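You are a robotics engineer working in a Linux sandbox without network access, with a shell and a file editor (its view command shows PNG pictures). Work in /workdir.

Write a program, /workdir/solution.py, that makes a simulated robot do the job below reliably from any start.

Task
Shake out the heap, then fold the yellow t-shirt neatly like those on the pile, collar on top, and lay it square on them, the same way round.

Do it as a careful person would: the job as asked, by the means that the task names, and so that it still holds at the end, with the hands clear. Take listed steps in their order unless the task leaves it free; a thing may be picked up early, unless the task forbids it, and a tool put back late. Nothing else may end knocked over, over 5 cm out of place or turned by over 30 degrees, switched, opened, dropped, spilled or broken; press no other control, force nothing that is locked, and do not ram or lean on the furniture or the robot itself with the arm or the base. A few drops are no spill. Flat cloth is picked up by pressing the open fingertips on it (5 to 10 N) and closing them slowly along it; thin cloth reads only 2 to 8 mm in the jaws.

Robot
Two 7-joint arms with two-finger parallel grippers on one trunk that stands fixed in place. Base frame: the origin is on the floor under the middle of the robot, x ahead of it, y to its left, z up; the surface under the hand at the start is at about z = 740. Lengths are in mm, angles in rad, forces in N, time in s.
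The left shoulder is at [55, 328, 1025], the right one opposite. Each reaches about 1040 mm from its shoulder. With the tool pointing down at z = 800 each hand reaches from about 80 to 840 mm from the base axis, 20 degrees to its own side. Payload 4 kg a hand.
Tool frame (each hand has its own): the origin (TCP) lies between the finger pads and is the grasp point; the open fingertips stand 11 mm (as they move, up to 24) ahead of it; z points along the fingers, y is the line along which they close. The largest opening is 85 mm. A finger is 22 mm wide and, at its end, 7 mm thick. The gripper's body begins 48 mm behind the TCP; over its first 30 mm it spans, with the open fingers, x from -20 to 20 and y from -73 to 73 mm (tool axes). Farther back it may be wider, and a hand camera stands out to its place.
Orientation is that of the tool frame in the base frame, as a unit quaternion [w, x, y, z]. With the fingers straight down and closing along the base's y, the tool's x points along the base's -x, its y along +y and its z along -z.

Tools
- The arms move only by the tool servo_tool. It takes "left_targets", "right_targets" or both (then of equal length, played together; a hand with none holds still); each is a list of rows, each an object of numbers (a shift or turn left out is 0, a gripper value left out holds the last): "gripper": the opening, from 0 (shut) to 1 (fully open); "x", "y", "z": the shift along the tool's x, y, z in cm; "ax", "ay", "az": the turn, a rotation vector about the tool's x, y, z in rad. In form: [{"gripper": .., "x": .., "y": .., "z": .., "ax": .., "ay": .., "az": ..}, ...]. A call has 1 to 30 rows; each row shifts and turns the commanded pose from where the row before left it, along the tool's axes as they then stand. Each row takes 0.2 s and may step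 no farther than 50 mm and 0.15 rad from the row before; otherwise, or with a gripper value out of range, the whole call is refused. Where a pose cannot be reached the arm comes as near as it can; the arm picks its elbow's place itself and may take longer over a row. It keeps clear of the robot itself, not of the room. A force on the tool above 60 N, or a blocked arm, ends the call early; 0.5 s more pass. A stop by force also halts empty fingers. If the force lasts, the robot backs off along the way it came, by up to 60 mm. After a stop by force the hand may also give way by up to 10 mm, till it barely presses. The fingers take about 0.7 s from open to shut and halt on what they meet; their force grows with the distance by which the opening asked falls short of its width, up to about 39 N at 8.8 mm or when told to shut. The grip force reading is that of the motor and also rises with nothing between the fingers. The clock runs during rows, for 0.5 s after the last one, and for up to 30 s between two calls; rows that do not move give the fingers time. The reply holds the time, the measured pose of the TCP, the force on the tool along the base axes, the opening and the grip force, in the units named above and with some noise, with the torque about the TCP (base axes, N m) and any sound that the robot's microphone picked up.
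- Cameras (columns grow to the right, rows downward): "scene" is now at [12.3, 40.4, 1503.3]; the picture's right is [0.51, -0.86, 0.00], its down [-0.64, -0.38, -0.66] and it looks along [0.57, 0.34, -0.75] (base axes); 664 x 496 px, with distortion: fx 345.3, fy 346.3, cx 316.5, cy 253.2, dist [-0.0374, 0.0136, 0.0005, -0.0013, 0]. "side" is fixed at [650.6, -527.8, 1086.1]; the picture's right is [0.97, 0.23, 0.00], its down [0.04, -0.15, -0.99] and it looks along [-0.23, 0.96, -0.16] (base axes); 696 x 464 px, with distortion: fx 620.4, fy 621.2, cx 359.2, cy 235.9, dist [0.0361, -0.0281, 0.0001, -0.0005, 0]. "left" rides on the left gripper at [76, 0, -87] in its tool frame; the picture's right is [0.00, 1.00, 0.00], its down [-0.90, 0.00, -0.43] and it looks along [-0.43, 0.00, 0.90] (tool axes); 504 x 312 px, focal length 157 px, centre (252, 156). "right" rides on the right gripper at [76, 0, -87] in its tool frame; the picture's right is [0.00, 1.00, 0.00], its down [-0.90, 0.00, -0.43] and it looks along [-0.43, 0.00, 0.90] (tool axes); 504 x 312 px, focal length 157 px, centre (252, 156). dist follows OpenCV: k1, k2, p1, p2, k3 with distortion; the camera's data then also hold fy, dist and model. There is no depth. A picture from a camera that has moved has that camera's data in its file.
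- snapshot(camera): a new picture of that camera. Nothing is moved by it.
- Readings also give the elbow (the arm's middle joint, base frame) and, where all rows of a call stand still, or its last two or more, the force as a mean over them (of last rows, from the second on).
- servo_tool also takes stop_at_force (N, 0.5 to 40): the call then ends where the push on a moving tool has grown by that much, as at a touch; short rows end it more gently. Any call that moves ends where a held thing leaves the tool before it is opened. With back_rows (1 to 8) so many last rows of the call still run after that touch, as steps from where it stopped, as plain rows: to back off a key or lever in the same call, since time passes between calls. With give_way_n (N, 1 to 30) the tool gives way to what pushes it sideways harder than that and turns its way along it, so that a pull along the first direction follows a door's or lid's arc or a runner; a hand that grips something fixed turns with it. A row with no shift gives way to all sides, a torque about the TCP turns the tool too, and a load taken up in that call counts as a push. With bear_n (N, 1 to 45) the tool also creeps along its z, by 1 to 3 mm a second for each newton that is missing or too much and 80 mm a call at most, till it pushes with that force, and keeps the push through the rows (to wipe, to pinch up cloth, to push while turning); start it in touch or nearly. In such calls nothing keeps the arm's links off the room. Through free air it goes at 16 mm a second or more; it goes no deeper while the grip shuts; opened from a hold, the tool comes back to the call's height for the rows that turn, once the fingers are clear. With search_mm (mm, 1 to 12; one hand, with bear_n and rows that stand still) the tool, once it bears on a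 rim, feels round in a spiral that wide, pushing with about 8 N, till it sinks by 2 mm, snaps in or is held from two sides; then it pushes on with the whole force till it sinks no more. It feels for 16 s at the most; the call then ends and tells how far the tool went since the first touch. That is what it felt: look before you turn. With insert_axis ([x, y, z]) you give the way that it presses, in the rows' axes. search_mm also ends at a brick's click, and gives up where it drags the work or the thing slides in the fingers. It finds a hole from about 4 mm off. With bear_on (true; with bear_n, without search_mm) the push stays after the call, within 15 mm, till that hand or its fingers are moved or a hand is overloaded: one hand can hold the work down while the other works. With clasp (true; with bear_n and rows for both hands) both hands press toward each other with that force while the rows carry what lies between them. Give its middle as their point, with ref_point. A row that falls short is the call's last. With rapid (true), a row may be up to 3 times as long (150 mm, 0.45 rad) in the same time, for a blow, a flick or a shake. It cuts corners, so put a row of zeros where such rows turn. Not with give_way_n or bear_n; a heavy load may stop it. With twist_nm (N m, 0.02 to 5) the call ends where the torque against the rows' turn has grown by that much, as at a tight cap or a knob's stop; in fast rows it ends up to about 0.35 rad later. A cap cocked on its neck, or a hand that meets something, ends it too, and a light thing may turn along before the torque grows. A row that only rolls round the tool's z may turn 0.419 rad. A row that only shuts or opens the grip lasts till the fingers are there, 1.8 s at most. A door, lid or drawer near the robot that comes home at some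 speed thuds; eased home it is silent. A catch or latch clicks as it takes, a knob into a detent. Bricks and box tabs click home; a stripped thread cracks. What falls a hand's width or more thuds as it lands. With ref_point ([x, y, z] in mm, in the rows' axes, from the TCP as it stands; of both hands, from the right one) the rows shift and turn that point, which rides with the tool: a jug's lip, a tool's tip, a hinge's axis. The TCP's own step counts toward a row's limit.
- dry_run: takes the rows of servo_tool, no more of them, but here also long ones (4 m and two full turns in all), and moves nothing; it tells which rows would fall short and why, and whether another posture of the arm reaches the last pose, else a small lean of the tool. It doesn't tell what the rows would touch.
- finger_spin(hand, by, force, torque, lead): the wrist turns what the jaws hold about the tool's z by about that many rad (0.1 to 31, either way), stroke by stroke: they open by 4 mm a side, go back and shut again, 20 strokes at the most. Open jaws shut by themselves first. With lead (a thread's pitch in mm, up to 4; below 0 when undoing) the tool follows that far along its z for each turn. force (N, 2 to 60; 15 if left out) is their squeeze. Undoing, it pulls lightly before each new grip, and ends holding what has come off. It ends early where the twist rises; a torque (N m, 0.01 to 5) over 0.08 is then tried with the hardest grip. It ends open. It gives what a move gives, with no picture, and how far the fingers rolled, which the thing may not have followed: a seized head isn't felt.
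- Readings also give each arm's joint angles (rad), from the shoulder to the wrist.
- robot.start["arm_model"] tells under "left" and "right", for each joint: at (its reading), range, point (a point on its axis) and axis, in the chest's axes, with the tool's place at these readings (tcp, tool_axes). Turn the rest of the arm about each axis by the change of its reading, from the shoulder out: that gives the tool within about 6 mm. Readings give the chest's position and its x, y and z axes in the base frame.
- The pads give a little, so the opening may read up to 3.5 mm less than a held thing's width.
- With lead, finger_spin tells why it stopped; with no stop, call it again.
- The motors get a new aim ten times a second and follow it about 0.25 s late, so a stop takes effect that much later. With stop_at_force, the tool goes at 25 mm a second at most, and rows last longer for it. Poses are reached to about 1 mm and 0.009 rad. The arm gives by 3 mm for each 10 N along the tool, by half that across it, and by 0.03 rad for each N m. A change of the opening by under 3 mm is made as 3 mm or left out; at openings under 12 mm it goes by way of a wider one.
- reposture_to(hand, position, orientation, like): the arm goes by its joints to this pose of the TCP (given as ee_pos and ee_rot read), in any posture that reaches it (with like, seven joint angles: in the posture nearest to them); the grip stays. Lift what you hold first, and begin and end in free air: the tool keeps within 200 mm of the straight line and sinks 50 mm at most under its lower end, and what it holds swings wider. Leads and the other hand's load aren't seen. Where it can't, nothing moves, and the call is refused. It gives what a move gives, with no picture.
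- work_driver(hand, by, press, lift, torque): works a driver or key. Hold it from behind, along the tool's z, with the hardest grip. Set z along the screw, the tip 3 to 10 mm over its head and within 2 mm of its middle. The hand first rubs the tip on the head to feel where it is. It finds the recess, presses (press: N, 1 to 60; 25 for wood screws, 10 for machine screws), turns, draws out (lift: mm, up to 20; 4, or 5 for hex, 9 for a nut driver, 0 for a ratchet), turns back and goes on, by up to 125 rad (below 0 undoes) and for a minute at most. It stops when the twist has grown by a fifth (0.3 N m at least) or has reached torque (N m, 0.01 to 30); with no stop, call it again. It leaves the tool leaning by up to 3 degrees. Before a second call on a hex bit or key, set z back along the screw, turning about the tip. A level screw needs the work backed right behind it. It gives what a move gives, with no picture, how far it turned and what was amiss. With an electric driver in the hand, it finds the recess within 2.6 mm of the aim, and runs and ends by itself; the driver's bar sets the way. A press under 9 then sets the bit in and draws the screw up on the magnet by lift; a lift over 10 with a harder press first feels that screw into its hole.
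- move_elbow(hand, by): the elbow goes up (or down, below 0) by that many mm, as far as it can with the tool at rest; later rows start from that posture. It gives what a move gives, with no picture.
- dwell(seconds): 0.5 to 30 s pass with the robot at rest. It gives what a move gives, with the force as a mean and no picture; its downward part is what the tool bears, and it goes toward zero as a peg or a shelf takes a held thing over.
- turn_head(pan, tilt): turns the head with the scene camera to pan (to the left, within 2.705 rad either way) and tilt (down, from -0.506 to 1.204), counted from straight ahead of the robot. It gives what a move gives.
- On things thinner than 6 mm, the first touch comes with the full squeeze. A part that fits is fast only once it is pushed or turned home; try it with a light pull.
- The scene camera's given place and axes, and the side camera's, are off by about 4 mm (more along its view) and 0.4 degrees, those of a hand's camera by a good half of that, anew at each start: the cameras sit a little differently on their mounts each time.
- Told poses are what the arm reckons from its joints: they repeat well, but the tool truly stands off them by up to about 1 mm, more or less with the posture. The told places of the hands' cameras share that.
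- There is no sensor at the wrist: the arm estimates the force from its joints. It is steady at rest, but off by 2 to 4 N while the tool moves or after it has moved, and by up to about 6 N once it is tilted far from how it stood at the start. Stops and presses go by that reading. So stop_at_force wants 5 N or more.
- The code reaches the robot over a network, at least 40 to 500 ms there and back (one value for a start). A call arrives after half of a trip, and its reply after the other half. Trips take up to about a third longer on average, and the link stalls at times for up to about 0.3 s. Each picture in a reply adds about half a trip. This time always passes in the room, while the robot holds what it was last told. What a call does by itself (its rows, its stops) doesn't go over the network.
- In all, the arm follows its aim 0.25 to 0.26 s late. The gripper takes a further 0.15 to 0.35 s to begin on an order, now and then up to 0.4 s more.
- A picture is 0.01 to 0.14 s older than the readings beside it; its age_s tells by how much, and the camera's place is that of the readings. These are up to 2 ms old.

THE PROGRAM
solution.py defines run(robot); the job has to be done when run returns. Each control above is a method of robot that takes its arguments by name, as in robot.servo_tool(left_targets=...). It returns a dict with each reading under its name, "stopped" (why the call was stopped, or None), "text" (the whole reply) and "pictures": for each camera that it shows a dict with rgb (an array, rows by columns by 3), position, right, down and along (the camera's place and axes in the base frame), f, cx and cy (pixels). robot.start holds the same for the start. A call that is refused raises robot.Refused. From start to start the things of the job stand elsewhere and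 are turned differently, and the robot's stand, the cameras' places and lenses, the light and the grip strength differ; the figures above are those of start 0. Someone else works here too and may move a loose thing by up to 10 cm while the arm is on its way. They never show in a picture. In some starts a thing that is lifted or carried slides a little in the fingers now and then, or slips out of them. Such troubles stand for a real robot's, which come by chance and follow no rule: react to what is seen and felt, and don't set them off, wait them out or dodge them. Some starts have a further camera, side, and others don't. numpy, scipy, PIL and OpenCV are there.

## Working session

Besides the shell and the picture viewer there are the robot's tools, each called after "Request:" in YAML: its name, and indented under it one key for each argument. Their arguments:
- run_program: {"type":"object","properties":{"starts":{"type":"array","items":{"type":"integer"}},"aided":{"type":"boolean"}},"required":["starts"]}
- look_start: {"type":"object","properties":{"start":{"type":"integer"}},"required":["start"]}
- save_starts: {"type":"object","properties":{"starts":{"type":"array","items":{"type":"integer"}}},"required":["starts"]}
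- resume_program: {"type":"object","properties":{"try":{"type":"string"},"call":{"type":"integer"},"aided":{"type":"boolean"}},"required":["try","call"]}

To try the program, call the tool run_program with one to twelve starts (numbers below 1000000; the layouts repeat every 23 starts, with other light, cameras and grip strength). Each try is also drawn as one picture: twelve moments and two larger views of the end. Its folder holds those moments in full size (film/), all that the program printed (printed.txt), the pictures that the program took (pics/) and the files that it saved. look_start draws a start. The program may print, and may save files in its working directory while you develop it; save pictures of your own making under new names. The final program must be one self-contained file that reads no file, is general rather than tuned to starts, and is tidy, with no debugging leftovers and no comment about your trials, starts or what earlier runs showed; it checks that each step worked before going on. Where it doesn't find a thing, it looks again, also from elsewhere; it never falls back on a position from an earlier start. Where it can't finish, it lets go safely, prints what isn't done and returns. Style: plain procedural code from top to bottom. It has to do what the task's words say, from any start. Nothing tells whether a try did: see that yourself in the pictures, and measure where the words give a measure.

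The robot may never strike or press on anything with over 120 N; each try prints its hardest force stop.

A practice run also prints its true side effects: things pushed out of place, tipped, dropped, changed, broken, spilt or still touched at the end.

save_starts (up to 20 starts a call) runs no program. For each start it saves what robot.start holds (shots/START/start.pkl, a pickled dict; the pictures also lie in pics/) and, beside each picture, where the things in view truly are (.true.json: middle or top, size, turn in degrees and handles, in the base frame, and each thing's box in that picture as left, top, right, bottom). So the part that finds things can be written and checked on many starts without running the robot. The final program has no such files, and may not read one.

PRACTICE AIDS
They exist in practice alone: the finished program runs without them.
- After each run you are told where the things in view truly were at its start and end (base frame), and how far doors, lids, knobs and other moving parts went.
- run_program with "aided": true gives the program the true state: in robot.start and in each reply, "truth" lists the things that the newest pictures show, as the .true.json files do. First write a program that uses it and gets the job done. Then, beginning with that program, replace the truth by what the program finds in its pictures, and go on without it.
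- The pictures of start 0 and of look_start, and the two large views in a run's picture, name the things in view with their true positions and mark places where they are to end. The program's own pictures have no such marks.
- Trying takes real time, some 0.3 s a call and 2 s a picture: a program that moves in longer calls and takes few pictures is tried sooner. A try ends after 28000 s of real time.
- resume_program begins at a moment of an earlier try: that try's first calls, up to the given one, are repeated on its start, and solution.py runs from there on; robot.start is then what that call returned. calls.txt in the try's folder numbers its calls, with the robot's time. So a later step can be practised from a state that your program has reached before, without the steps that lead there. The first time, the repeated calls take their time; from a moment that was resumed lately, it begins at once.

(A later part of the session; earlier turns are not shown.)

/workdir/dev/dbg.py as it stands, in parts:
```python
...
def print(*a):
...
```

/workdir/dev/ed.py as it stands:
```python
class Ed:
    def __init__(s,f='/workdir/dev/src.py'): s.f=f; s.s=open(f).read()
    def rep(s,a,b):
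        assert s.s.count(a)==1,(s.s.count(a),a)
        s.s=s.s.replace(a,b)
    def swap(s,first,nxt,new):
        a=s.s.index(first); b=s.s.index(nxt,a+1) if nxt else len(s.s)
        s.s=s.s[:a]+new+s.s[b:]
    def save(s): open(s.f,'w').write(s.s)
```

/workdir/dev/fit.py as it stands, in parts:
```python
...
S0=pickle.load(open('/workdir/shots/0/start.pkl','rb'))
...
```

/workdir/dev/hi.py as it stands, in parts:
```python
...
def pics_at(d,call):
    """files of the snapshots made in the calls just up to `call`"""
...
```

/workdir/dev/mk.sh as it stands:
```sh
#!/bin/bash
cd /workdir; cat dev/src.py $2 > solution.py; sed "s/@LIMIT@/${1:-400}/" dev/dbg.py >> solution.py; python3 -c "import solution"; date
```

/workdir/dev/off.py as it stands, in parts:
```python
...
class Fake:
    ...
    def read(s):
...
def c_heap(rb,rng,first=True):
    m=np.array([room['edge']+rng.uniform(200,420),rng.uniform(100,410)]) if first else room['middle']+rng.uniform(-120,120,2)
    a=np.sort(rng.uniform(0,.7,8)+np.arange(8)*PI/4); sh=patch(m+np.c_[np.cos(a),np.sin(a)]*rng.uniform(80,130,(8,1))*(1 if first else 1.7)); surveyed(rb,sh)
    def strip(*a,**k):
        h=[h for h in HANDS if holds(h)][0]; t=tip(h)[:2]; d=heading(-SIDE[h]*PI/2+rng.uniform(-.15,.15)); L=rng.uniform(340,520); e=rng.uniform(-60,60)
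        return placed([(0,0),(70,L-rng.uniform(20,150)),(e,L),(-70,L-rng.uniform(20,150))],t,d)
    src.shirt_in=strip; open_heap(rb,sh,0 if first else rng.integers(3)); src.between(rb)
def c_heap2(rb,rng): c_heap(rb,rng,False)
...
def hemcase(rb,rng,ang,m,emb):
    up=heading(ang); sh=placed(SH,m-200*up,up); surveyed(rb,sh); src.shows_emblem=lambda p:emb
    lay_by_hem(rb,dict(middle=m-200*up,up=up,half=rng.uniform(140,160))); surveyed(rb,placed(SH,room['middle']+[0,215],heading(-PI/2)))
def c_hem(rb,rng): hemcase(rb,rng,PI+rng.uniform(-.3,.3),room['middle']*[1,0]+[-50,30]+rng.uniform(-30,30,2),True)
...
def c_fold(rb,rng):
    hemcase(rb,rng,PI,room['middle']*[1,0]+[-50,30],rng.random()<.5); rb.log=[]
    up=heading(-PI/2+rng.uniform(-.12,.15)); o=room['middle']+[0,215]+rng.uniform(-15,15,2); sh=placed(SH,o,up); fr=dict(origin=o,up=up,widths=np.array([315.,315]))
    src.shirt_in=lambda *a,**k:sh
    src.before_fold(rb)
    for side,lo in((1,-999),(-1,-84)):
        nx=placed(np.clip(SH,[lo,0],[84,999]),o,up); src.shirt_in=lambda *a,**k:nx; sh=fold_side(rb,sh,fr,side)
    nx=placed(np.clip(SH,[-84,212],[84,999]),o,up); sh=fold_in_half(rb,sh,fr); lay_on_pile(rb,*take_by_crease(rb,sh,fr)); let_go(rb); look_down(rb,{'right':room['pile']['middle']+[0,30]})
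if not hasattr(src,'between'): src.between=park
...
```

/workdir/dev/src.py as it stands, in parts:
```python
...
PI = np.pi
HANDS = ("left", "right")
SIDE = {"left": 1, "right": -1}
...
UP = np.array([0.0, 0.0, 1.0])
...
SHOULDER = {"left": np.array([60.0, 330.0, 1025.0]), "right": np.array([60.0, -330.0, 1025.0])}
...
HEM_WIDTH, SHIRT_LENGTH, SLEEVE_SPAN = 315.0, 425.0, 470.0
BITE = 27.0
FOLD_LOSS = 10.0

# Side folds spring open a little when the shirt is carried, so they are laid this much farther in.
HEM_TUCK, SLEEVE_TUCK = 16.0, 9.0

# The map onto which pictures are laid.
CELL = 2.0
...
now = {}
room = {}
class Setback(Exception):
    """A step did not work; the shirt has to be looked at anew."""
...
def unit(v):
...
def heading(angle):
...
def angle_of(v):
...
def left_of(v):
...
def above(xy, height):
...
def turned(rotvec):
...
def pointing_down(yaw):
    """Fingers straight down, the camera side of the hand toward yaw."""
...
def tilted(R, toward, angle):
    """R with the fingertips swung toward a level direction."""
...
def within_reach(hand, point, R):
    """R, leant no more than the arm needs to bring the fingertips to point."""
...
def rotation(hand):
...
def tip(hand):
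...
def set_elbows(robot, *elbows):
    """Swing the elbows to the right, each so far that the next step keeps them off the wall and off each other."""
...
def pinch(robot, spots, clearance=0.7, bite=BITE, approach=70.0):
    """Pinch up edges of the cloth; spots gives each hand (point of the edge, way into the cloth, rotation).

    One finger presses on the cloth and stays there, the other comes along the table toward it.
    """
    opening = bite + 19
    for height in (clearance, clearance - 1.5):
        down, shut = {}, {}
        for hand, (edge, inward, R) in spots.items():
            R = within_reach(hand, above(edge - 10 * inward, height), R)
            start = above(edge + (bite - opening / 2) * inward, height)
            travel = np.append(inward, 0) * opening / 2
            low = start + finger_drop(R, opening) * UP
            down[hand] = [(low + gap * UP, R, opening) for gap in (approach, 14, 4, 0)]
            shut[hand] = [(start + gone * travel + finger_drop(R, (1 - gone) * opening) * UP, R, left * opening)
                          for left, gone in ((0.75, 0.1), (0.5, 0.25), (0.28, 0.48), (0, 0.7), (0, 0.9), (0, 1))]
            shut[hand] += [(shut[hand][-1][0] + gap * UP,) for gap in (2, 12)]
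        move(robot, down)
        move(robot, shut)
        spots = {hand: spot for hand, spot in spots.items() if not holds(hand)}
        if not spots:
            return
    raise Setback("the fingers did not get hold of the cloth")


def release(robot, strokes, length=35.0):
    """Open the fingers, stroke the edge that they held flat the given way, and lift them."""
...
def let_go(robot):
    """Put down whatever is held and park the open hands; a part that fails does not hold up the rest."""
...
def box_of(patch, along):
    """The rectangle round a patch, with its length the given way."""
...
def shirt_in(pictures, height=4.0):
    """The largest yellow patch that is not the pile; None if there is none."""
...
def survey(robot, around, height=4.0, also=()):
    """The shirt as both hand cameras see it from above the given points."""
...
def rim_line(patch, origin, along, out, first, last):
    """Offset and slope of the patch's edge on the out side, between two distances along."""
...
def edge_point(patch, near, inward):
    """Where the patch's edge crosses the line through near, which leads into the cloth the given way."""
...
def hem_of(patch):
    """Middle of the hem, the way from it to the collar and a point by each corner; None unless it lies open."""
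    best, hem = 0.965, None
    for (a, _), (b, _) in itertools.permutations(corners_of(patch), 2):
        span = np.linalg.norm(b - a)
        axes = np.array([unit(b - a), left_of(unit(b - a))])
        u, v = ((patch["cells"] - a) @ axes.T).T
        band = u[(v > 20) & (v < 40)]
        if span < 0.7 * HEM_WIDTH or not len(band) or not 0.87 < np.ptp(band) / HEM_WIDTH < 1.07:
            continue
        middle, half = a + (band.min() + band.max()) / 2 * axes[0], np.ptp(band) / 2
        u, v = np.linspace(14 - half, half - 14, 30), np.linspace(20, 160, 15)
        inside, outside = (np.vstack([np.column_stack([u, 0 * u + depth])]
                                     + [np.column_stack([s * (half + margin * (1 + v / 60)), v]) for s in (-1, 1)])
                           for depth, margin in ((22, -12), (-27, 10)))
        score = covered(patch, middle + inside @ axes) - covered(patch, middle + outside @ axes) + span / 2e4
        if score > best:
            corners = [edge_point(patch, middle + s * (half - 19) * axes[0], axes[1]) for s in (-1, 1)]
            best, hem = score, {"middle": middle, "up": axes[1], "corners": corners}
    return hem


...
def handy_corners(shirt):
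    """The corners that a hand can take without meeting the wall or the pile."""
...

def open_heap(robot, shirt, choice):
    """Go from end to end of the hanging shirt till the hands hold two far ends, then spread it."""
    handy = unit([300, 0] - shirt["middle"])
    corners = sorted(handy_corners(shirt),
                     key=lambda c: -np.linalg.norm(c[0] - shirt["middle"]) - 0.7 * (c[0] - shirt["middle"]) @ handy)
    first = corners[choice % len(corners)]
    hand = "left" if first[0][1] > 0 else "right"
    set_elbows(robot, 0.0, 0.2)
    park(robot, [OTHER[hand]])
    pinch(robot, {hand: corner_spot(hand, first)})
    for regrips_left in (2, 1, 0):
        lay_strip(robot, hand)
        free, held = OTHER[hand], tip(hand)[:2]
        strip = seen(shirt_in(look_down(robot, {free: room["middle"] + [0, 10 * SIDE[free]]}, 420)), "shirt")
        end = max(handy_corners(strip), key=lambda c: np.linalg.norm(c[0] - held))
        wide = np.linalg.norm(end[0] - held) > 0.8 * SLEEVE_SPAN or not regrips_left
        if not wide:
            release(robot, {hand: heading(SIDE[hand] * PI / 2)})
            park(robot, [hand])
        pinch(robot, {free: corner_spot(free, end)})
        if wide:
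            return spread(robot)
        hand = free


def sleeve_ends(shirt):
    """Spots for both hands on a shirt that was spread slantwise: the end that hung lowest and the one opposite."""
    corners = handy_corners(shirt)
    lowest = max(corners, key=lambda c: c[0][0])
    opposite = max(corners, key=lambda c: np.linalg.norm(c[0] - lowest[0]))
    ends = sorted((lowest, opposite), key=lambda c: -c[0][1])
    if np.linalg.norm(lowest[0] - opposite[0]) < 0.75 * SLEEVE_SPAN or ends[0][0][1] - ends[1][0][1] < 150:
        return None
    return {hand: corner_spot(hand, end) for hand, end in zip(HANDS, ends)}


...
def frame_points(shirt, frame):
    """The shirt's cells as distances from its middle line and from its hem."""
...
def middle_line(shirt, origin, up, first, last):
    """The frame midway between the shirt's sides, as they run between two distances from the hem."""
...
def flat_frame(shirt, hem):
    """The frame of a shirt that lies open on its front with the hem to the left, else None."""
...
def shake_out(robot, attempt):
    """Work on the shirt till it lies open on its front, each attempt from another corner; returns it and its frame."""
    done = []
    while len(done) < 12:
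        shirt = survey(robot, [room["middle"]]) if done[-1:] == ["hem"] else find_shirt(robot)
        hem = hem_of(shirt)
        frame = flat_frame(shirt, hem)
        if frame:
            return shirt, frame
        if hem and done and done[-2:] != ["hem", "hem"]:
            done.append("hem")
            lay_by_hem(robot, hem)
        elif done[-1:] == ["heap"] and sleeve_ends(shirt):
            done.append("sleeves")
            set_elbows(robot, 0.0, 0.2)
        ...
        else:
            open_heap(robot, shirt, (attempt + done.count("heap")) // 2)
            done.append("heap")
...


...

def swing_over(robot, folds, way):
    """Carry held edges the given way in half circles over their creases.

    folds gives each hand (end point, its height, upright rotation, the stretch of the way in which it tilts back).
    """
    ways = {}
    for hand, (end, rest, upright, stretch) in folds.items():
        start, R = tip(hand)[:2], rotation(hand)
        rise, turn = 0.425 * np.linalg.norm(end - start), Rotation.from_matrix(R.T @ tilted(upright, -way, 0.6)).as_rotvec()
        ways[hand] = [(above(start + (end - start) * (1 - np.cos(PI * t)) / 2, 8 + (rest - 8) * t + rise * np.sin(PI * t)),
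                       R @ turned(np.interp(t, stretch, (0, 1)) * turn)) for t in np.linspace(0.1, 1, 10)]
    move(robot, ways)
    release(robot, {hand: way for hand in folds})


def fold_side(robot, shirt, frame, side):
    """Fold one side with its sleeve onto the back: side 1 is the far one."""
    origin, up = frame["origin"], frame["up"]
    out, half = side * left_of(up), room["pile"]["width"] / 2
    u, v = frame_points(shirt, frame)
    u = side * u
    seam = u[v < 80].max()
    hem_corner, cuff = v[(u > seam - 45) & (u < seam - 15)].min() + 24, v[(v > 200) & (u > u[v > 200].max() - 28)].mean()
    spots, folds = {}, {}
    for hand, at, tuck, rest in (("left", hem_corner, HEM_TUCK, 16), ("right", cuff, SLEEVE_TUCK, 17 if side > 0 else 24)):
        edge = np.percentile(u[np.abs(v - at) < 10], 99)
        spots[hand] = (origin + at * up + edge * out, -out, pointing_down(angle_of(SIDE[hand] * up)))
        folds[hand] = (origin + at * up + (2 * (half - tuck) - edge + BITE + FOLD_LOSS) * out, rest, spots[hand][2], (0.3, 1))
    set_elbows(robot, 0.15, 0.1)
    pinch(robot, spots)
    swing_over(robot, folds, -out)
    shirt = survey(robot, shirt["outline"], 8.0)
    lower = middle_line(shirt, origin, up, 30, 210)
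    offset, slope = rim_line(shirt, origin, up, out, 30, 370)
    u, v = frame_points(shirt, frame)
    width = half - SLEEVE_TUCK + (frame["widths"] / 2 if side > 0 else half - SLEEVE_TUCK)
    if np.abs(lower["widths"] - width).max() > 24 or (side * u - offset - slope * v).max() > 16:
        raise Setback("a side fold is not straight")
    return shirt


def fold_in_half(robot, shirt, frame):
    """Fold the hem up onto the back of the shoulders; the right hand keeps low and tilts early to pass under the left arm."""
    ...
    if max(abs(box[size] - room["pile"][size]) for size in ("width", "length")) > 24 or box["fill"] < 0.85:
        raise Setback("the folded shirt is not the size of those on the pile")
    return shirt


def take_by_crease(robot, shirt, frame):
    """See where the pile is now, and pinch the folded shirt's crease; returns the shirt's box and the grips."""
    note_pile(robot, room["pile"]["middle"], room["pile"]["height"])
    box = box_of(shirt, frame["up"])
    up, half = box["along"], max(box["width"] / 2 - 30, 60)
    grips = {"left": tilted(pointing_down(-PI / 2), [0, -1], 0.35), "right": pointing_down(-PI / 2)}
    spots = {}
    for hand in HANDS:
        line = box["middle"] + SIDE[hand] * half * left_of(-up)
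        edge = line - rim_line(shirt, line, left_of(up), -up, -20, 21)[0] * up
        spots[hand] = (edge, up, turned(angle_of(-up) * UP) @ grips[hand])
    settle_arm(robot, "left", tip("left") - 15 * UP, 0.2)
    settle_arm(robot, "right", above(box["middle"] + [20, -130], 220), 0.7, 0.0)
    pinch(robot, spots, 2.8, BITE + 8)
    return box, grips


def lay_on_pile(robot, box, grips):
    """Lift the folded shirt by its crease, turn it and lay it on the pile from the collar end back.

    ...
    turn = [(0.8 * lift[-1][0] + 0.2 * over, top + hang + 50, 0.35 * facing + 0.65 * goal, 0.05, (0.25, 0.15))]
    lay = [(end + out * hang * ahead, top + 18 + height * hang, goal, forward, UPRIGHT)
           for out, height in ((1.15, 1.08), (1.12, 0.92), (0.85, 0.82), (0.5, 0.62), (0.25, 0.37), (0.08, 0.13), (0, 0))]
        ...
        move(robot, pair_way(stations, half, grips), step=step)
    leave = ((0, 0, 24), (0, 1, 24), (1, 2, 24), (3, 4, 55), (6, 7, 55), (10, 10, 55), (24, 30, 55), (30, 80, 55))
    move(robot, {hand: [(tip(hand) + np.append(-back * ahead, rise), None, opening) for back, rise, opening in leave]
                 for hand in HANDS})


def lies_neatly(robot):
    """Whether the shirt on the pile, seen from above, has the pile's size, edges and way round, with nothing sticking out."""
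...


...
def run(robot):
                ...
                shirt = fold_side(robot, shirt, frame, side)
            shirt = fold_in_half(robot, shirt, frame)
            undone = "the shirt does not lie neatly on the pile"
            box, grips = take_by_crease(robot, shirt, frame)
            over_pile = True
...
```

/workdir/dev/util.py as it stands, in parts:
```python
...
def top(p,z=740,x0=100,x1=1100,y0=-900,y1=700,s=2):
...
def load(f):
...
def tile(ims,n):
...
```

View /workdir/dev/o.png

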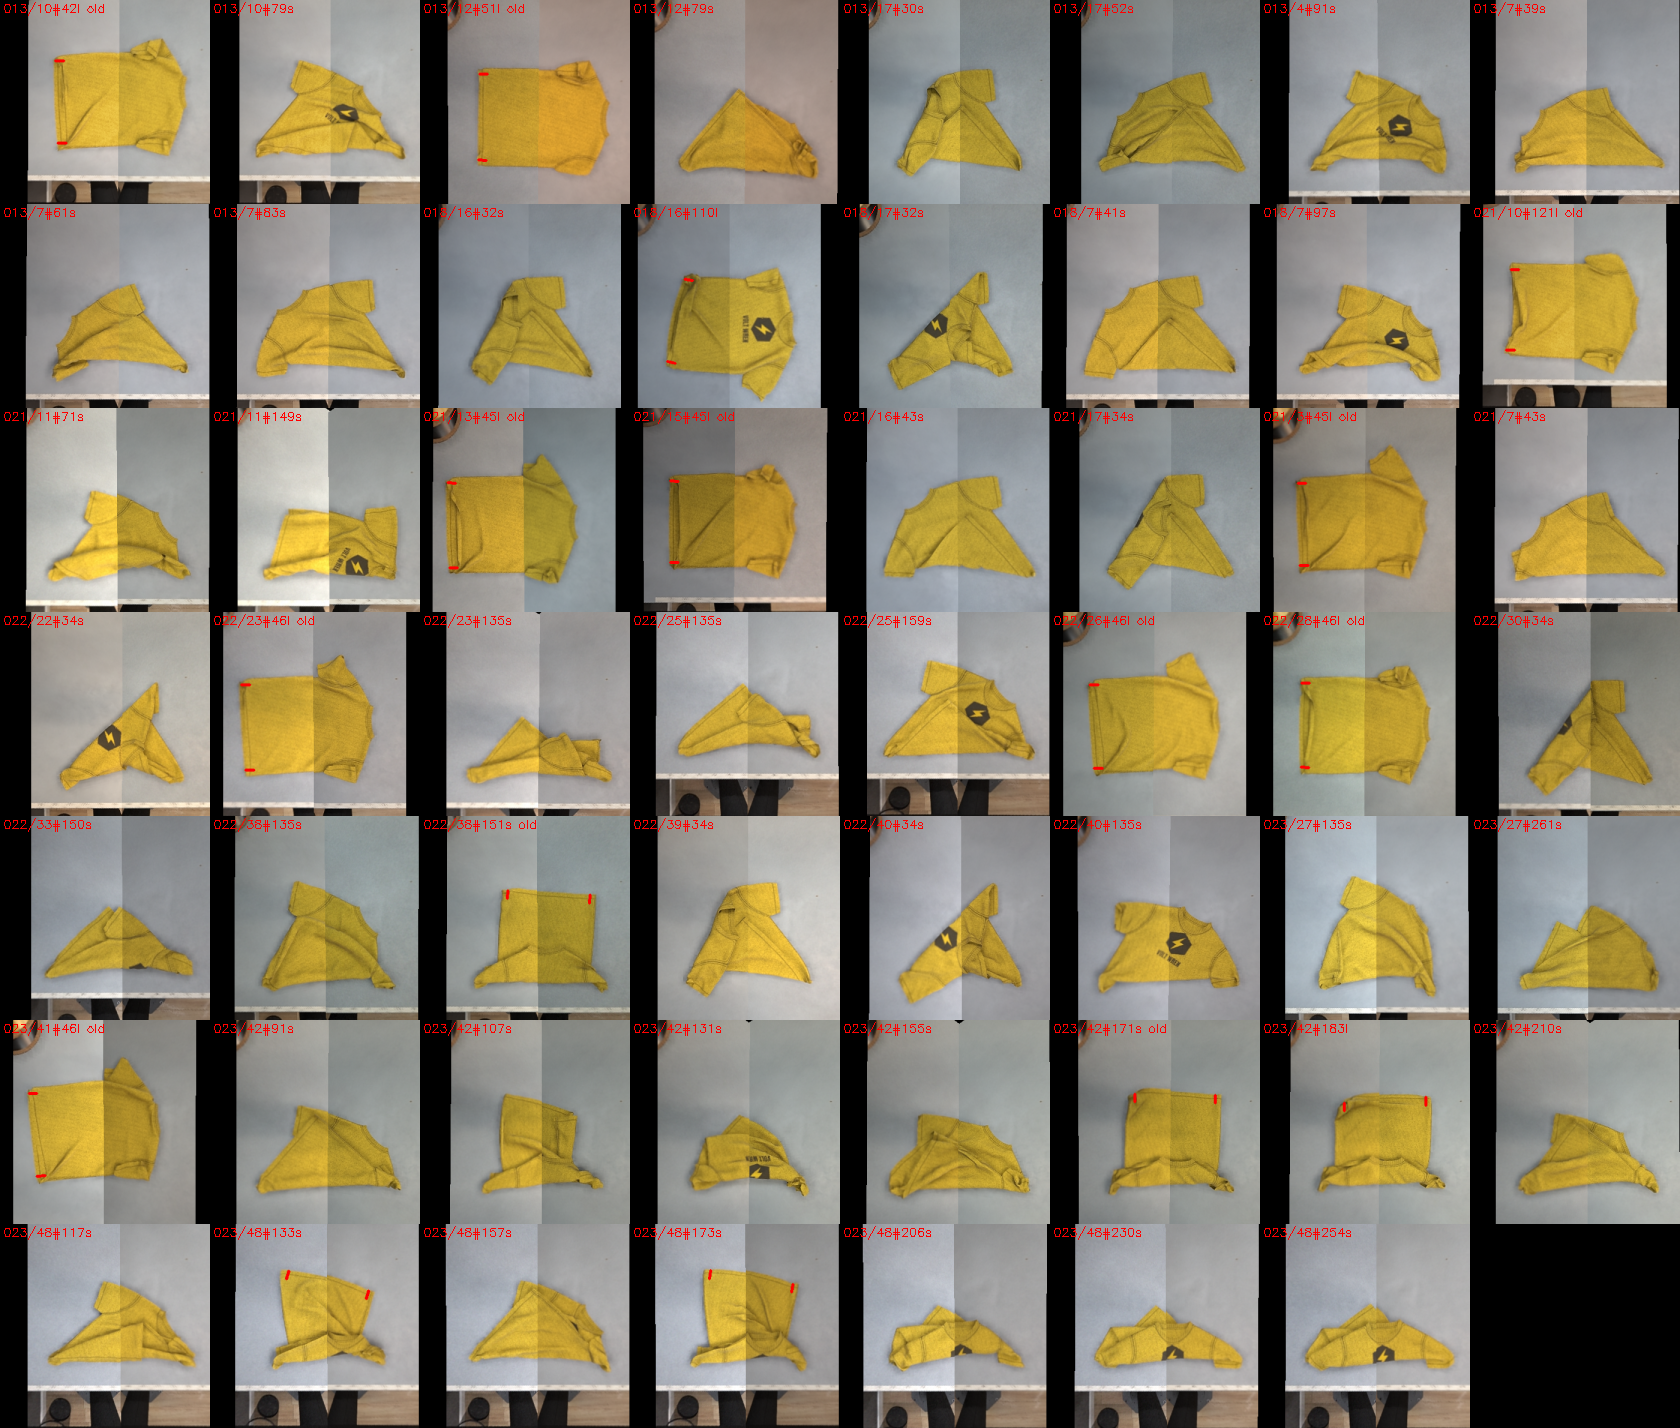

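```bash
cd /workdir/dev && python3 - <<'E'
from hi import *
from scipy.spatial.transform import Rotation as R
rows=[]
for d in sorted(sum((glob.glob(f'/workdir/runs/{r}_*') for r in '018 021 022 023'.split()),[])):
    L=pickle.load(open(d+'/log.pkl','rb'))
    for i,(n,k,r) in enumerate(L):
        for h in('left','right'):
            T=k.get(h+'_targets')
            if T and len(T)==8 and T[3].get('gripper')==0 and T[0].get('gripper',0)>.3:
                w,x,y,z=r[h+'_ee_rot']; M=R.from_quat([x,y,z,w]).as_matrix(); tr=np.array(r[h+'_ee_pos'])-L[i-1][2][h+'_ee_pos']; tr=tr[:2]/np.linalg.norm(tr[:2])
                rows.append((round(M[:2,2]@tr,2),round(abs(M[2,0]),2),r[h+'_opening'],h,d[14:],i+1))
rows.sort(); print(len(rows))
for r in rows:
    if abs(r[0])>.13 or r[2]<.7 or r[1]>.4: print(*r)
E
```

```text
653
-0.51 0.13 0.0 right 023_start48 64
-0.51 0.13 0.0 right 023_start48 96
-0.51 0.14 0.0 right 023_start48 94
-0.5 0.03 0.0 right 021_start10 68
-0.5 0.13 0.0 right 023_start48 66
-0.49 0.03 0.0 right 021_start10 70
-0.47 0.11 0.0 right 023_start48 79
-0.47 0.11 0.0 right 023_start48 81
-0.44 0.01 1.1 right 021_start10 144
-0.38 0.1 1.2 right 022_start25 64
-0.36 0.13 2.7 right 021_start2 67
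-0.28 0.08 2.9 right 018_start14 60
-0.28 0.18 0.0 right 018_start16 114
-0.27 0.18 0.0 right 018_start16 112
-0.26 0.41 0.0 right 021_start10 108
-0.24 0.11 1.5 right 018_start16 124
-0.23 0.08 3.1 right 023_start32 64
-0.23 0.4 0.0 right 021_start10 106
-0.21 0.06 2.4 right 023_start41 64
-0.19 0.06 2.3 right 022_start22 80
-0.18 0.07 2.4 right 021_start3 67
-0.17 0.06 0.0 right 021_start7 87
-0.17 0.06 3.3 right 021_start7 89
-0.16 0.06 2.4 right 023_start42 256
-0.14 0.06 2.7 right 021_start16 92
0.0 0.0 0.0 left 023_start42 189
0.01 0.0 0.0 left 023_start42 187
```

```bash
cd /workdir/dev && python3 - <<'E'
from ed import Ed
e=Ed()
e.rep('''            best, hem = score, {"middle": middle, "up": axes[1], "corners": corners}''','''            best, hem = score, {"middle": np.mean(corners, axis=0), "up": left_of(unit(corners[1] - corners[0])),
                                "corners": corners}''')
e.rep('''    One finger presses on the cloth and stays there, the other comes along the table toward it.
''','''    One finger presses on the cloth and stays there, the other comes along the table toward it.
    Far out, where the hand has to lean, it comes from the side, so that both reach the table.
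''')
e.rep('''            R = within_reach(hand, above(edge - 10 * inward, height), R)
            start = above(edge + (bite - opening / 2) * inward, height)
''','''            press = edge + bite * inward
            if within_reach(hand, above(edge, height), R)[:2, 2] @ inward < -0.2:
                swing = angle_of(edge - SHOULDER[hand][:2]) - angle_of(R[:, 0])
                inward, R = heading(angle_of(inward) + swing), turned(swing * UP) @ R
            R = within_reach(hand, above(press - (bite + 10) * inward, height), R)
            start = above(press - opening / 2 * inward, height)
''')
e.rep("HEM_TUCK, SLEEVE_TUCK = 16.0, 9.0","HEM_TUCK, SLEEVE_TUCK = 14.0, 5.0")
e.swap('def open_heap','''    hand = "left" if first''','''def outer_corner(shirt, choice):
    """One of the corners that stick out most toward the robot."""
    handy = unit([300, 0] - shirt["middle"])
    corners = sorted(handy_corners(shirt),
                     key=lambda c: -np.linalg.norm(c[0] - shirt["middle"]) - 0.7 * (c[0] - shirt["middle"]) @ handy)
    return corners[choice % len(corners)]


def lowest_corner(shirt):
    """The corner of a spread shirt that hung lowest."""
    return max(handy_corners(shirt), key=lambda c: c[0][0])


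def open_heap(robot, first):
    """Go from a first corner from end to end of the hanging shirt till the hands hold two far ends, then spread it."""
''')
e.rep('''    corners = handy_corners(shirt)
    lowest = max(corners, key=lambda c: c[0][0])
    opposite = max(corners, key''','''    lowest = lowest_corner(shirt)
    opposite = max(handy_corners(shirt), key''')
e.rep('''open_heap(robot, shirt, (attempt + done.count("heap")) // 2)''','''open_heap(robot, lowest_corner(shirt) if done[-1:] in (["heap"], ["sleeves"]) else outer_corner(shirt, attempt))''')
e.rep("while len(done) < 12:","while len(done) < 10:")
# the packet's own axis
e.rep('''        raise Setback("the folded shirt is not the size of those on the pile")
    return shirt
''','''        raise Setback("the folded shirt is not the size of those on the pile")
    return dict(shirt, **box)
''')
e.rep('''def take_by_crease(robot, shirt, frame):
    """See where the pile is now, and pinch the folded shirt's crease; returns the shirt's box and the grips."""''','''def take_by_crease(robot, packet):
    """See where the pile is now, and pinch the folded shirt's crease; returns the grips."""''')
e.rep('''    box = box_of(shirt, frame["up"])
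    up, half = box["along"], max(box["width"] / 2 - 30, 60)
''','''    up, half = packet["along"], max(packet["width"] / 2 - 30, 60)
''')
e.rep('''        line = box["middle"] + SIDE[hand] * half * left_of(-up)
        edge = line - rim_line(shirt, line, left_of(up), -up, -20, 21)[0] * up
''','''        edge = edge_point(packet, packet["middle"] + SIDE[hand] * half * left_of(-up), up)
''')
e.rep('''above(box["middle"] + [20, -130], 220)''','''above(packet["middle"] + [20, -130], 220)''')
e.rep("    return box, grips\n","    return grips\n")
a=e.s.index("def lay_on_pile"); b=e.s.index("def lies_neatly"); e.s=e.s[:a]+e.s[a:b].replace("box","packet")+e.s[b:]
e.rep("shirt = fold_in_half(robot, shirt, frame)","packet = fold_in_half(robot, shirt, frame)")
e.rep("box, grips = take_by_crease(robot, shirt, frame)","grips = take_by_crease(robot, packet)")
e.rep("            lay_on_pile(robot, box, grips)","            lay_on_pile(robot, packet, grips)")
e.save()
s=open('off.py').read()
s=s.replace("open_heap(rb,sh,0 if first else rng.integers(3))","open_heap(rb,outer_corner(sh,rng.integers(3)) if first or rng.random()<.5 else lowest_corner(sh))")
s=s.replace("dict(middle=m-200*up,up=up,half=rng.uniform(140,160))","dict(middle=m-200*up,up=up,corners=[m-200*up+k*rng.uniform(120,140)*left_of(up) for k in(-1,1)])")
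s=s.replace("lay_on_pile(rb,*take_by_crease(rb,sh,fr))","sh=dict(sh,**box_of(sh,up)); lay_on_pile(rb,sh,take_by_crease(rb,sh))")
open('off.py','w').write(s)
E
python3 off.py 24 heap heap2 sleeve hem sides fold
cat > mkres.py <<'E'
"""mkres.py RUN_startN:call[:variant] ... -> x_rooms.py"""
import sys,re,pickle,numpy as np
from fit import S0
R={}
for a in sys.argv[1:]:
    d,c,v=(a.split(':')+[''])[:3]; c=int(c); t=open(f'/workdir/runs/{d}/dbg.txt').read(); L=pickle.load(open(f'/workdir/runs/{d}/log.pkl','rb'))
    m=list(map(float,re.findall(r'box_of -> \{middle:\[ *(\S+) +(\S+?) *\], along:<(\S+)>, length:(\S+), width:(\S+),',t)[1]))
    z=[float(x) for x in re.findall(r'height_at -> (\S+)',t)]
    r=L[c-1][2]; assert 'left_ee_pos' in r
    R[r['time_s']]=dict(table=z[0],edge=float(re.search(r'table_edge -> (\S+)',t)[1]),p=m+[z[1]-z[0]],v=v)
open('x_rooms.py','w').write(f'''
_ROOMS={R!r}
_ARMS={S0['arm_model']!r}
def _restore(robot):
    now.update(robot.start); r=_ROOMS[min(_ROOMS,key=lambda t:abs(t-now["time_s"]))]; p=r["p"]
    room.update(table=r["table"],edge=r["edge"],arms=_ARMS,pile=dict(middle=np.array(p[:2]),along=heading(np.radians(p[2])),length=p[3],width=p[4],height=p[5]))
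    room["middle"]=np.array([max(510.0, room["edge"] + 255), np.clip(p[1] + 420, 50, 80)])
    return r["v"]
''')
E
cat > x_test.py <<'E'

def run(robot):
    v=_restore(robot)
    if v=="side":
        shirt=survey(robot,[room["middle"]]); frame=flat_frame(shirt,hem_of(shirt)); fold_side(robot,shirt,frame,1); return
    shirt=survey(robot,[room["middle"]+[10,-110]],14.0)
    up=middle_line(shirt,shirt["middle"],heading(-PI/2),-80,60)["up"]; packet=dict(shirt,**box_of(shirt,up))
    grips=take_by_crease(robot,packet)
    global move
    m0=move
    def move(robot,*a,**k):
        for c in("left","right"): robot.snapshot(camera=c)
        m0(robot,*a,**k)
    lay_on_pile(robot,packet,grips); move=m0
    let_go(robot); lies_neatly(robot)
E
python3 mkres.py 023_start48:58:side 023_start32:87:carry && ./mk.sh 2000 "dev/x_rooms.py dev/x_test.py"
```

```text
== c_heap right elbow y -396.0
  ey 380.58  open_heap:705/spread:653/withdraw:341 n=1 seed11 L[349 263 813] R[ 349 -263  813] q3 -0.3 0.2
  ey 369.28  open_heap:705/spread:652 n=1 seed11 L[ 699  241 1111] R[ 699 -241 1111] q3 -0.3 0.3
== c_heap2 right elbow y -390.0
== c_sleeve right elbow y -377.0
== c_hem right elbow y -375.0
== c_sides right elbow y -376.0
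== c_fold right elbow y -657.0
  gap 29.73 palm-palm fold_in_half:857/swing_over:811/release:321 n=8 seed3 L[ 659 -132  833] R[ 543 -145  830] q3 0.2 -1.1
  gap 33.32 cam-palm take_by_crease:877/pinch:305 n=7 seed3 L[544  85 862] R[654  37 858] q3 0.5 -0.6
  gap 34.21 wrist-wrist fold_in_half:857/swing_over:810 n=2 seed3 L[659 -94 789] R[ 542 -105  785] q3 0.2 -1.0
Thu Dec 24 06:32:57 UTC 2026
```

Request:
resume_program:
  try: "023_start48"
  call: 58
  aided: true

```text
start 48: the program ran to its end; ended at 154 s after 12 calls; force stops 0; side effects: none; picture: runs/024_start48/film.png
truly, at the start (base frame, mm): yellow t-shirt middle [691.0, 347.0, 772.0], its own corners (two of the hem, then the upper outer ends) [[685.0, 426.0, 741.0], [695.0, 353.0, 741.0], [594.0, 295.0, 741.0], [767.0, 403.0, 741.0]], the middle of its top edge [671.0, 262.0, 745.0], 20% lying open
truly, at the end (base frame, mm): yellow t-shirt middle [595.0, 36.0, 746.0], its own corners (two of the hem, then the upper outer ends) [[455.0, 250.0, 747.0], [608.0, 260.0, 754.0], [584.0, -33.0, 760.0], [420.0, -96.0, 754.0]], the middle of its top edge [657.0, -154.0, 742.0], 67% lying open; folded yellow t-shirt middle [592.0, -463.0, 771.0], turned -96.0 degrees; folded yellow t-shirt middle [602.0, -465.0, 750.0], turned -98.0 degrees
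```

Request:
resume_program:
  try: "023_start32"
  call: 87
  aided: true

```text
start 32: the program ran to its end; ended at 266 s after 26 calls; force stops 0; side effects: none; picture: runs/025_start32/film.png
truly, at the start (base frame, mm): yellow t-shirt middle [585.0, 441.0, 772.0], its own corners (two of the hem, then the upper outer ends) [[555.0, 515.0, 741.0], [586.0, 449.0, 741.0], [508.0, 362.0, 741.0], [639.0, 518.0, 741.0]], the middle of its top edge [591.0, 355.0, 745.0], 20% lying open
truly, at the end (base frame, mm): yellow t-shirt middle [439.0, -357.0, 796.0], its own corners (two of the hem, then the upper outer ends) [[532.0, -308.0, 790.0], [542.0, -384.0, 789.0], [454.0, -323.0, 810.0], [470.0, -420.0, 795.0]], the middle of its top edge [552.0, -325.0, 783.0], 26% lying open; folded yellow t-shirt middle [449.0, -356.0, 771.0], turned -82.0 degrees; folded yellow t-shirt middle [461.0, -346.0, 750.0], turned -84.0 degrees
```

```bash
cd /workdir/dev; cut -c1-200 ../runs/024_start48/dbg.txt | tail -7; tail -3 ../runs/025_start32/dbg.txt | cut -c1-300; python3 - <<'E'
from hi import *
fs=pics_at('/workdir/runs/025_start32',99)[3:]
ims=[load(f)['rgb'] for f in fs]
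for f in sorted(glob.glob('/workdir/runs/024_start48/map*')): ims.append(cv2.imread(f)[80:392,50:554,::-1])
save('o.png',tile(ims,4))
E
```

```text
  File "solution.py", line 1020, in g
    r=f(*a,**k)
  File "solution.py", line 836, in fold_side
    raise Setback("a side fold is not straight")
<run_path>.Setback: a side fold is not straight

room {table:739.90, edge:352.00, pile:{middle:[ 590.2 -461.9], along:<-5.7>, length:215.25, width:180.91, height:40.80}, middle:[607.  50.]} max elbow y 283.9 real 335
overhang [ 2.3 -1.1 -1.7  4.5] [3.9 1.3 0.9] [-8.1  4.7  0.2] [11.5  5.6]
     lies_neatly -> True
room {table:740.00, edge:238.00, pile:patch(area=36772,mid=[ 447.4 -357.9]), middle:[510.   62.1]} max elbow y 317.1 real 515
```

View /workdir/dev/o.png

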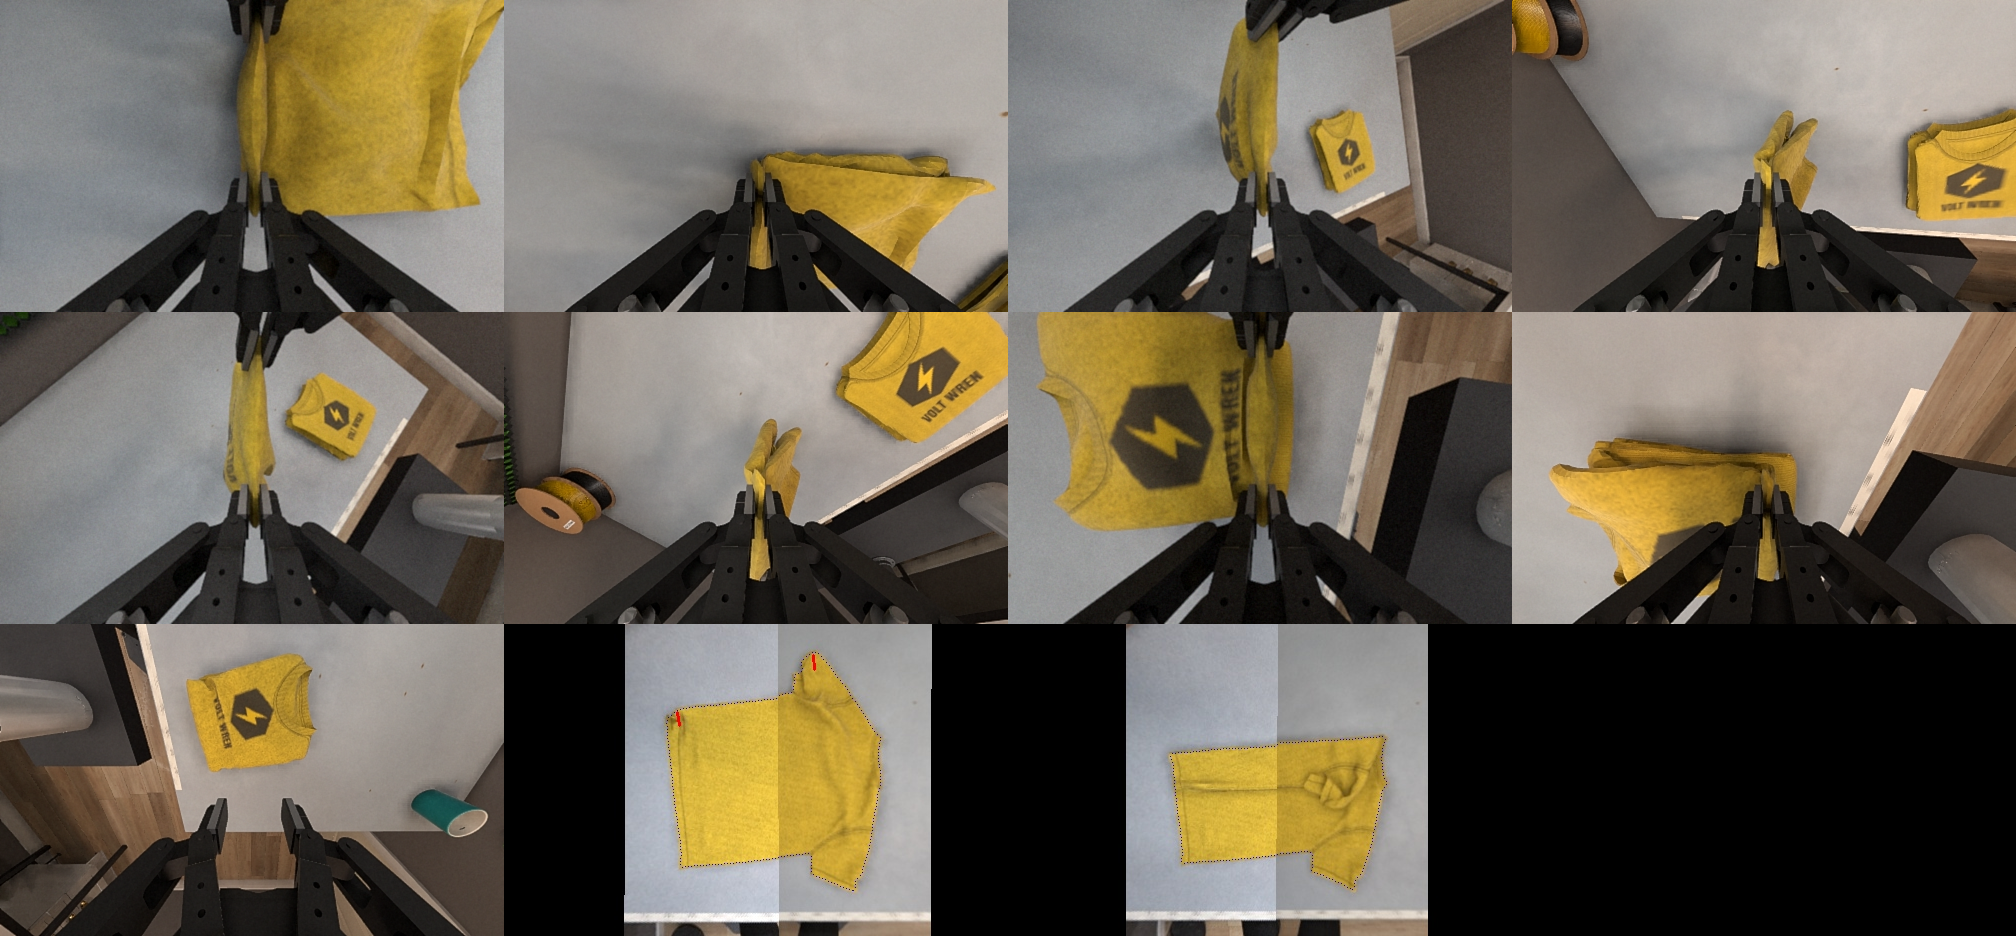

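```bash
cd /workdir/dev && cat > t14.py <<'E'
from hi import *
import src,sys
from src import *
rows=[]
for run,(ht,st) in {'022':(14,-1),'023':(16,9)}.items():
  for d in sorted(glob.glob(f'/workdir/runs/{run}_*')):
    t=open(d+'/dbg.txt').read(); L=pickle.load(open(d+'/log.pkl','rb'))
    m=re.findall(r'box_of -> \{middle:\[ *(\S+) +(-[3-5]\d\d\S*?) *\], along:<(\S+)>',t)[1]; x,y,a=map(float,m)
    room.update(table=740.,edge=200.,pile=dict(middle=np.array([x,y]),along=heading(np.radians(a)),length=215,width=181,height=42))
    for mm in re.finditer(r'#(\d+)\] fold_side .*origin:\[(.*?)\], up:<(.*?)>.*, (-?1)\]\n.*left:\[\[(.*?)\].*right:\[\[(.*?)\].*\n +\{.*\n +shirt_in',t):
        A=lambda s:np.array(s.split(),float); o=A(mm[2]); up=heading(np.radians(float(mm[3]))); side=int(mm[4]); out=side*left_of(up)
        nx=[i+2 for i,l in enumerate(L[:-1]) if l[0]=='snapshot' and i+1>int(mm[1])][0]
        sh=shirt_in([dict(p,rgb=p['rgb'][:165].copy()) for p in map(load,pics_at(d,nx)[-2:])],8)
        u,v=((sh['cells']-o)@np.array([out,up]).T).T; e=A(mm[6])-o
        c=[u[abs(v-k)<8].max(initial=0) for k in(30,210,300,365)]
        rows.append((side,e@out,e@up,c[0]-(90.5-ht),c[1]-90.5+(ht+2*st)/3,c[2]-(90.5-st),c[3]-(90.5-st),int(run),int(d.split('start')[1])))
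rows=np.array(sorted(rows)); np.set_printoptions(precision=0,suppress=True,threshold=9999); print(rows.round().astype(int))
E
python3 t14.py | tr -d '[]' | paste - - | head -40
```

```text
 -1 175 325   7  11  11  16  23  41	  -1 182 334   1   0   0   4  22  26
  -1 182 332   3   2  -2   3  22  28	  -1 183 329   6   6   6  10  23  35
  -1 185 327  13   9   5   9  22  21	  -1 185 327   5   6   7  14  22  34
  -1 185 337   0   5   6   8  22  23	  -1 186 327   8  10   3   4  23  36
  -1 187 328  10   9   8  11  22  33	  -1 187 319  11   9   4   5  23  24
  -1 188 330  10   7   3   5  22  25	  -1 189 324   9   6   2   5  22  38
  -1 192 334   2   6   3   7  23  29	  -1 192 326   1   7   7  11  22  38
  -1 192 344  -2   3   1   3  23  42	  -1 194 335   3   8   5   6  22  23
  -1 195 303  11   3  -3  -4  22  40	  -1 198 322   3  13  15  14  23  31
  -1 199 332   2   3   0   2  22  39	  -1 205 326   0   5   7  13  22  30
  -1 226 322   8   0  -4  -3  23  27	  -1 228 315  -2  -2  -8 -10  23  32
  -1 230 315   8   3  -1  -3  23  27	  -1 231 307   4   0  -1  -1  22  40
  -1 235 312   3  -2  -1   1  23  43	  -1 242 309   5   0  -4  -4  22  22
  -1 243 314  11   7   3   1  23  37	   1 180 309   6   8   5  18  23  35
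   1 186 328  -1   4   2   1  23  36	   1 187 317   0  15  11  16  23  24
   1 187 320  17  15  14  15  22  34	   1 188 325   6   9   9  12  22  28
   1 189 314   2  -2  -7 -11  22  23	   1 189 328   4   6   2   5  23  43
   1 190 324  15  14   9  13  22  38	   1 197 318   3  12  21  37  22  40
   1 197 315   6   4   0   1  22  40	   1 199 325   7   8   7   9  22  30
   1 201 307   7   5   1   3  22  33	   1 206 311   5  10   7  10  23  29
   1 207 319 -56 -49 -50  -6  23  42	   1 207 319  12   8  -1   2  22  23
   1 218 320  11  10   4   7  22  26	   1 218 322  15  10   7   0  23  41
   1 220 323  14  10   5   6  22  38	   1 220 316   2   3  -2  -4  23  27
   1 220 325  -1   6   5   8  23  27	   1 221 318  12  14   9  14  22  25
   1 223 318  13   9   0   0  23  37	   1 224 317  11  11   6   1  23  32
   1 229 330  12   8   5   7  22  39	   1 229 322  14   8   4   2  22  21
   1 230 318  10  -7 -19 -31  23  31	   1 230 316  10   9   1   2  23  42
   1 231 315   3   8   5   8  22  22	
```

```bash
cd /workdir/dev && python3 - <<'E'
from ed import Ed
e=Ed()
e.rep('''
# Side folds spring open a little when the shirt is carried, so they are laid this much farther in.
HEM_TUCK, SLEEVE_TUCK = 14.0, 5.0
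''','''HEM_TUCK = 14.0
''')
e.swap('def swing_over','def fold_in_half','''def swing_over(robot, folds, way):
    """Carry held edges the given way in half circles over their creases.

    folds gives each hand (end point, its height, upright rotation, the stretch of the way in which it tilts back).
    """
    ways = {}
    for hand, (end, rest, upright, stretch) in folds.items():
        start, R = tip(hand)[:2], rotation(hand)
        rise = 0.425 * np.linalg.norm(end - start)
        turn = Rotation.from_matrix(R.T @ tilted(upright, -way, 0.6)).as_rotvec()
        ways[hand] = [(above(start + (end - start) * (1 - np.cos(PI * t)) / 2, 8 + (rest - 8) * t + rise * np.sin(PI * t)),
                       R @ turned(np.interp(t, stretch, (0, 1)) * turn)) for t in np.linspace(0.1, 1, 10)]
    move(robot, ways)
    release(robot, {hand: way for hand in folds})


def fold_side(robot, shirt, frame, side):
    """Fold one side with its sleeve onto the back: side 1 is the far one.

    The hem is folded farther in than the shoulder, since it springs open a little when it is carried.
    A bunched sleeve is taken farther too, since it pulls out.
    """
    origin, up = frame["origin"], frame["up"]
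    out, half = side * left_of(up), room["pile"]["width"] / 2
    u, v = frame_points(shirt, frame)
    u = side * u
    seam = u[v < 80].max()
    places = {"left": v[(u > seam - 45) & (u < seam - 15)].min() + 24,
              "right": v[(v > 200) & (u > u[v > 200].max() - 28)].mean()}
    edges = {hand: np.percentile(u[np.abs(v - places[hand]) < 10], 99) for hand in HANDS}
    tucks = {"left": HEM_TUCK, "right": max(SLEEVE_SPAN / 2 - edges["right"], 0) / 6}
    set_elbows(robot, 0.15, 0.1)
    pinch(robot, {hand: (origin + places[hand] * up + edges[hand] * out, -out, pointing_down(angle_of(SIDE[hand] * up)))
                  for hand in HANDS})
    folds = {}
    for hand, rest in zip(HANDS, (16, 19 if side > 0 else 24)):
        end = origin + places[hand] * up + (2 * (half - tucks[hand]) - edges[hand] + BITE + FOLD_LOSS) * out
        folds[hand] = (end, rest, pointing_down(angle_of(rotation(hand)[:, 0])), (0.3, 1))
    swing_over(robot, folds, -out)
    shirt = survey(robot, shirt["outline"], 8.0)
    misfit = middle_line(shirt, origin, up, 30, 210)["widths"] - half - (frame["widths"] / 2 if side > 0 else half - 5)
    offset, slope = rim_line(shirt, origin, up, out, 30, 370)
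    u, v = frame_points(shirt, frame)
    if np.abs(misfit).max() > 28 or (side * u - offset - slope * v).max() > 16:
        raise Setback("a side fold is not straight")
    return shirt


''')
e.rep("top + 18 + height * hang","top + 21 + height * hang")
e.rep('''    leave = ((0, 0, 24), (0, 1, 24), (1, 2, 24), (3, 4, 55), (6, 7, 55), (10, 10, 55), (24, 30, 55), (30, 80, 55))
''','''    leave = ((0, 0, 18), (0, 0, 18), (2, 1, 18), (5, 2, 36), (11, 2, 54), (20, 3, 54), (30, 4, 54), (42, 8, 54),
             (52, 30, 54), (52, 80, 54))
''')
e.save()
s=open('x_test.py').read()
s=s[:s.index("    global move")]+"    lay_on_pile(robot,packet,grips); let_go(robot); lies_neatly(robot)\n"
open('x_test.py','w').write(s)
E
python3 off.py 24 sides carry;  ./mk.sh 2000 "dev/x_rooms.py dev/x_test.py"
```

```text
== c_sides right elbow y -376.0
== c_carry right elbow y -590.0
  gap 28.60 cam-palm take_by_crease:882/pinch:303 n=10 seed1 L[563  54 860] R[674  19 856] q3 0.6 -0.6
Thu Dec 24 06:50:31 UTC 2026
```

Request:
resume_program:
  try: "023_start48"
  call: 58

```text
start 48: the program ran to its end; ended at 154 s after 12 calls; force stops 0; side effects: none; picture: runs/026_start48/film.png
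truly, at the start (base frame, mm): yellow t-shirt middle [691.0, 347.0, 772.0], its own corners (two of the hem, then the upper outer ends) [[685.0, 426.0, 741.0], [695.0, 353.0, 741.0], [594.0, 295.0, 741.0], [767.0, 403.0, 741.0]], the middle of its top edge [671.0, 262.0, 745.0], 20% lying open
truly, at the end (base frame, mm): yellow t-shirt middle [597.0, 38.0, 747.0], its own corners (two of the hem, then the upper outer ends) [[454.0, 250.0, 746.0], [620.0, 255.0, 751.0], [611.0, -29.0, 763.0], [420.0, -97.0, 754.0]], the middle of its top edge [657.0, -154.0, 742.0], 68% lying open; folded yellow t-shirt middle [592.0, -463.0, 771.0], turned -96.0 degrees; folded yellow t-shirt middle [602.0, -465.0, 750.0], turned -98.0 degrees
```

Request:
resume_program:
  try: "023_start32"
  call: 87

```text
start 32: the program ran to its end; ended at 262 s after 18 calls; force stops 0; side effects: none; picture: runs/027_start32/film.png
truly, at the start (base frame, mm): yellow t-shirt middle [585.0, 441.0, 772.0], its own corners (two of the hem, then the upper outer ends) [[555.0, 515.0, 741.0], [586.0, 449.0, 741.0], [508.0, 362.0, 741.0], [639.0, 518.0, 741.0]], the middle of its top edge [591.0, 355.0, 745.0], 20% lying open
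truly, at the end (base frame, mm): yellow t-shirt middle [434.0, -359.0, 796.0], its own corners (two of the hem, then the upper outer ends) [[527.0, -312.0, 785.0], [528.0, -377.0, 788.0], [445.0, -328.0, 807.0], [459.0, -424.0, 796.0]], the middle of its top edge [549.0, -336.0, 783.0], 25% lying open; folded yellow t-shirt middle [449.0, -356.0, 771.0], turned -82.0 degrees; folded yellow t-shirt middle [461.0, -346.0, 750.0], turned -84.0 degrees
```

```bash
cd /workdir/dev; cut -c1-200 ../runs/026_start48/dbg.txt | tail -5; tail -3 ../runs/027_start32/dbg.txt | cut -c1-300; python3 - <<'E'
from hi import *
ims=[]
for r in('025','027'):
    p=load(pics_at(f'/workdir/runs/{r}_start32',99)[-1]); ims.append(top(p,792,300,600,-500,-200,.8))
p=load(pics_at(f'/workdir/runs/026_start48',99)[-1]); ims.append(top(p,748,390,765,-210,165,1))
save('o.png',tile(ims,3))
E
```

```text
[140s 4r #5] pinch [{left:[[762.7 252.4], <-174.1>, arr], right:[[876.9 -19.1], <-174.1>, arr]}]
      {'left': (4.5, 3.4), 'right': (2.8, 21.6)}
     shirt_in -> patch(area=98788,mid=[582.2  52. ])
     middle_line -> {origin:[572.5 252.2], up:<-84.5>, widths:[228.9 227.3]}
room {table:739.90, edge:352.00, pile:{middle:[ 590.2 -461.9], along:<-5.7>, length:215.25, width:180.91, height:40.80}, middle:[607.  50.]} max elbow y 283.9 real 34
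overhang [-4.3 -0.6  2.4 -1.7] [0.4 2.3 0.5] [-0.9  8.   0.7] [7.9 8. ]
     lies_neatly -> True
room {table:740.00, edge:238.00, pile:patch(area=36796,mid=[ 447.3 -358. ]), middle:[510.  62.]} max elbow y 314.2 real 107
```

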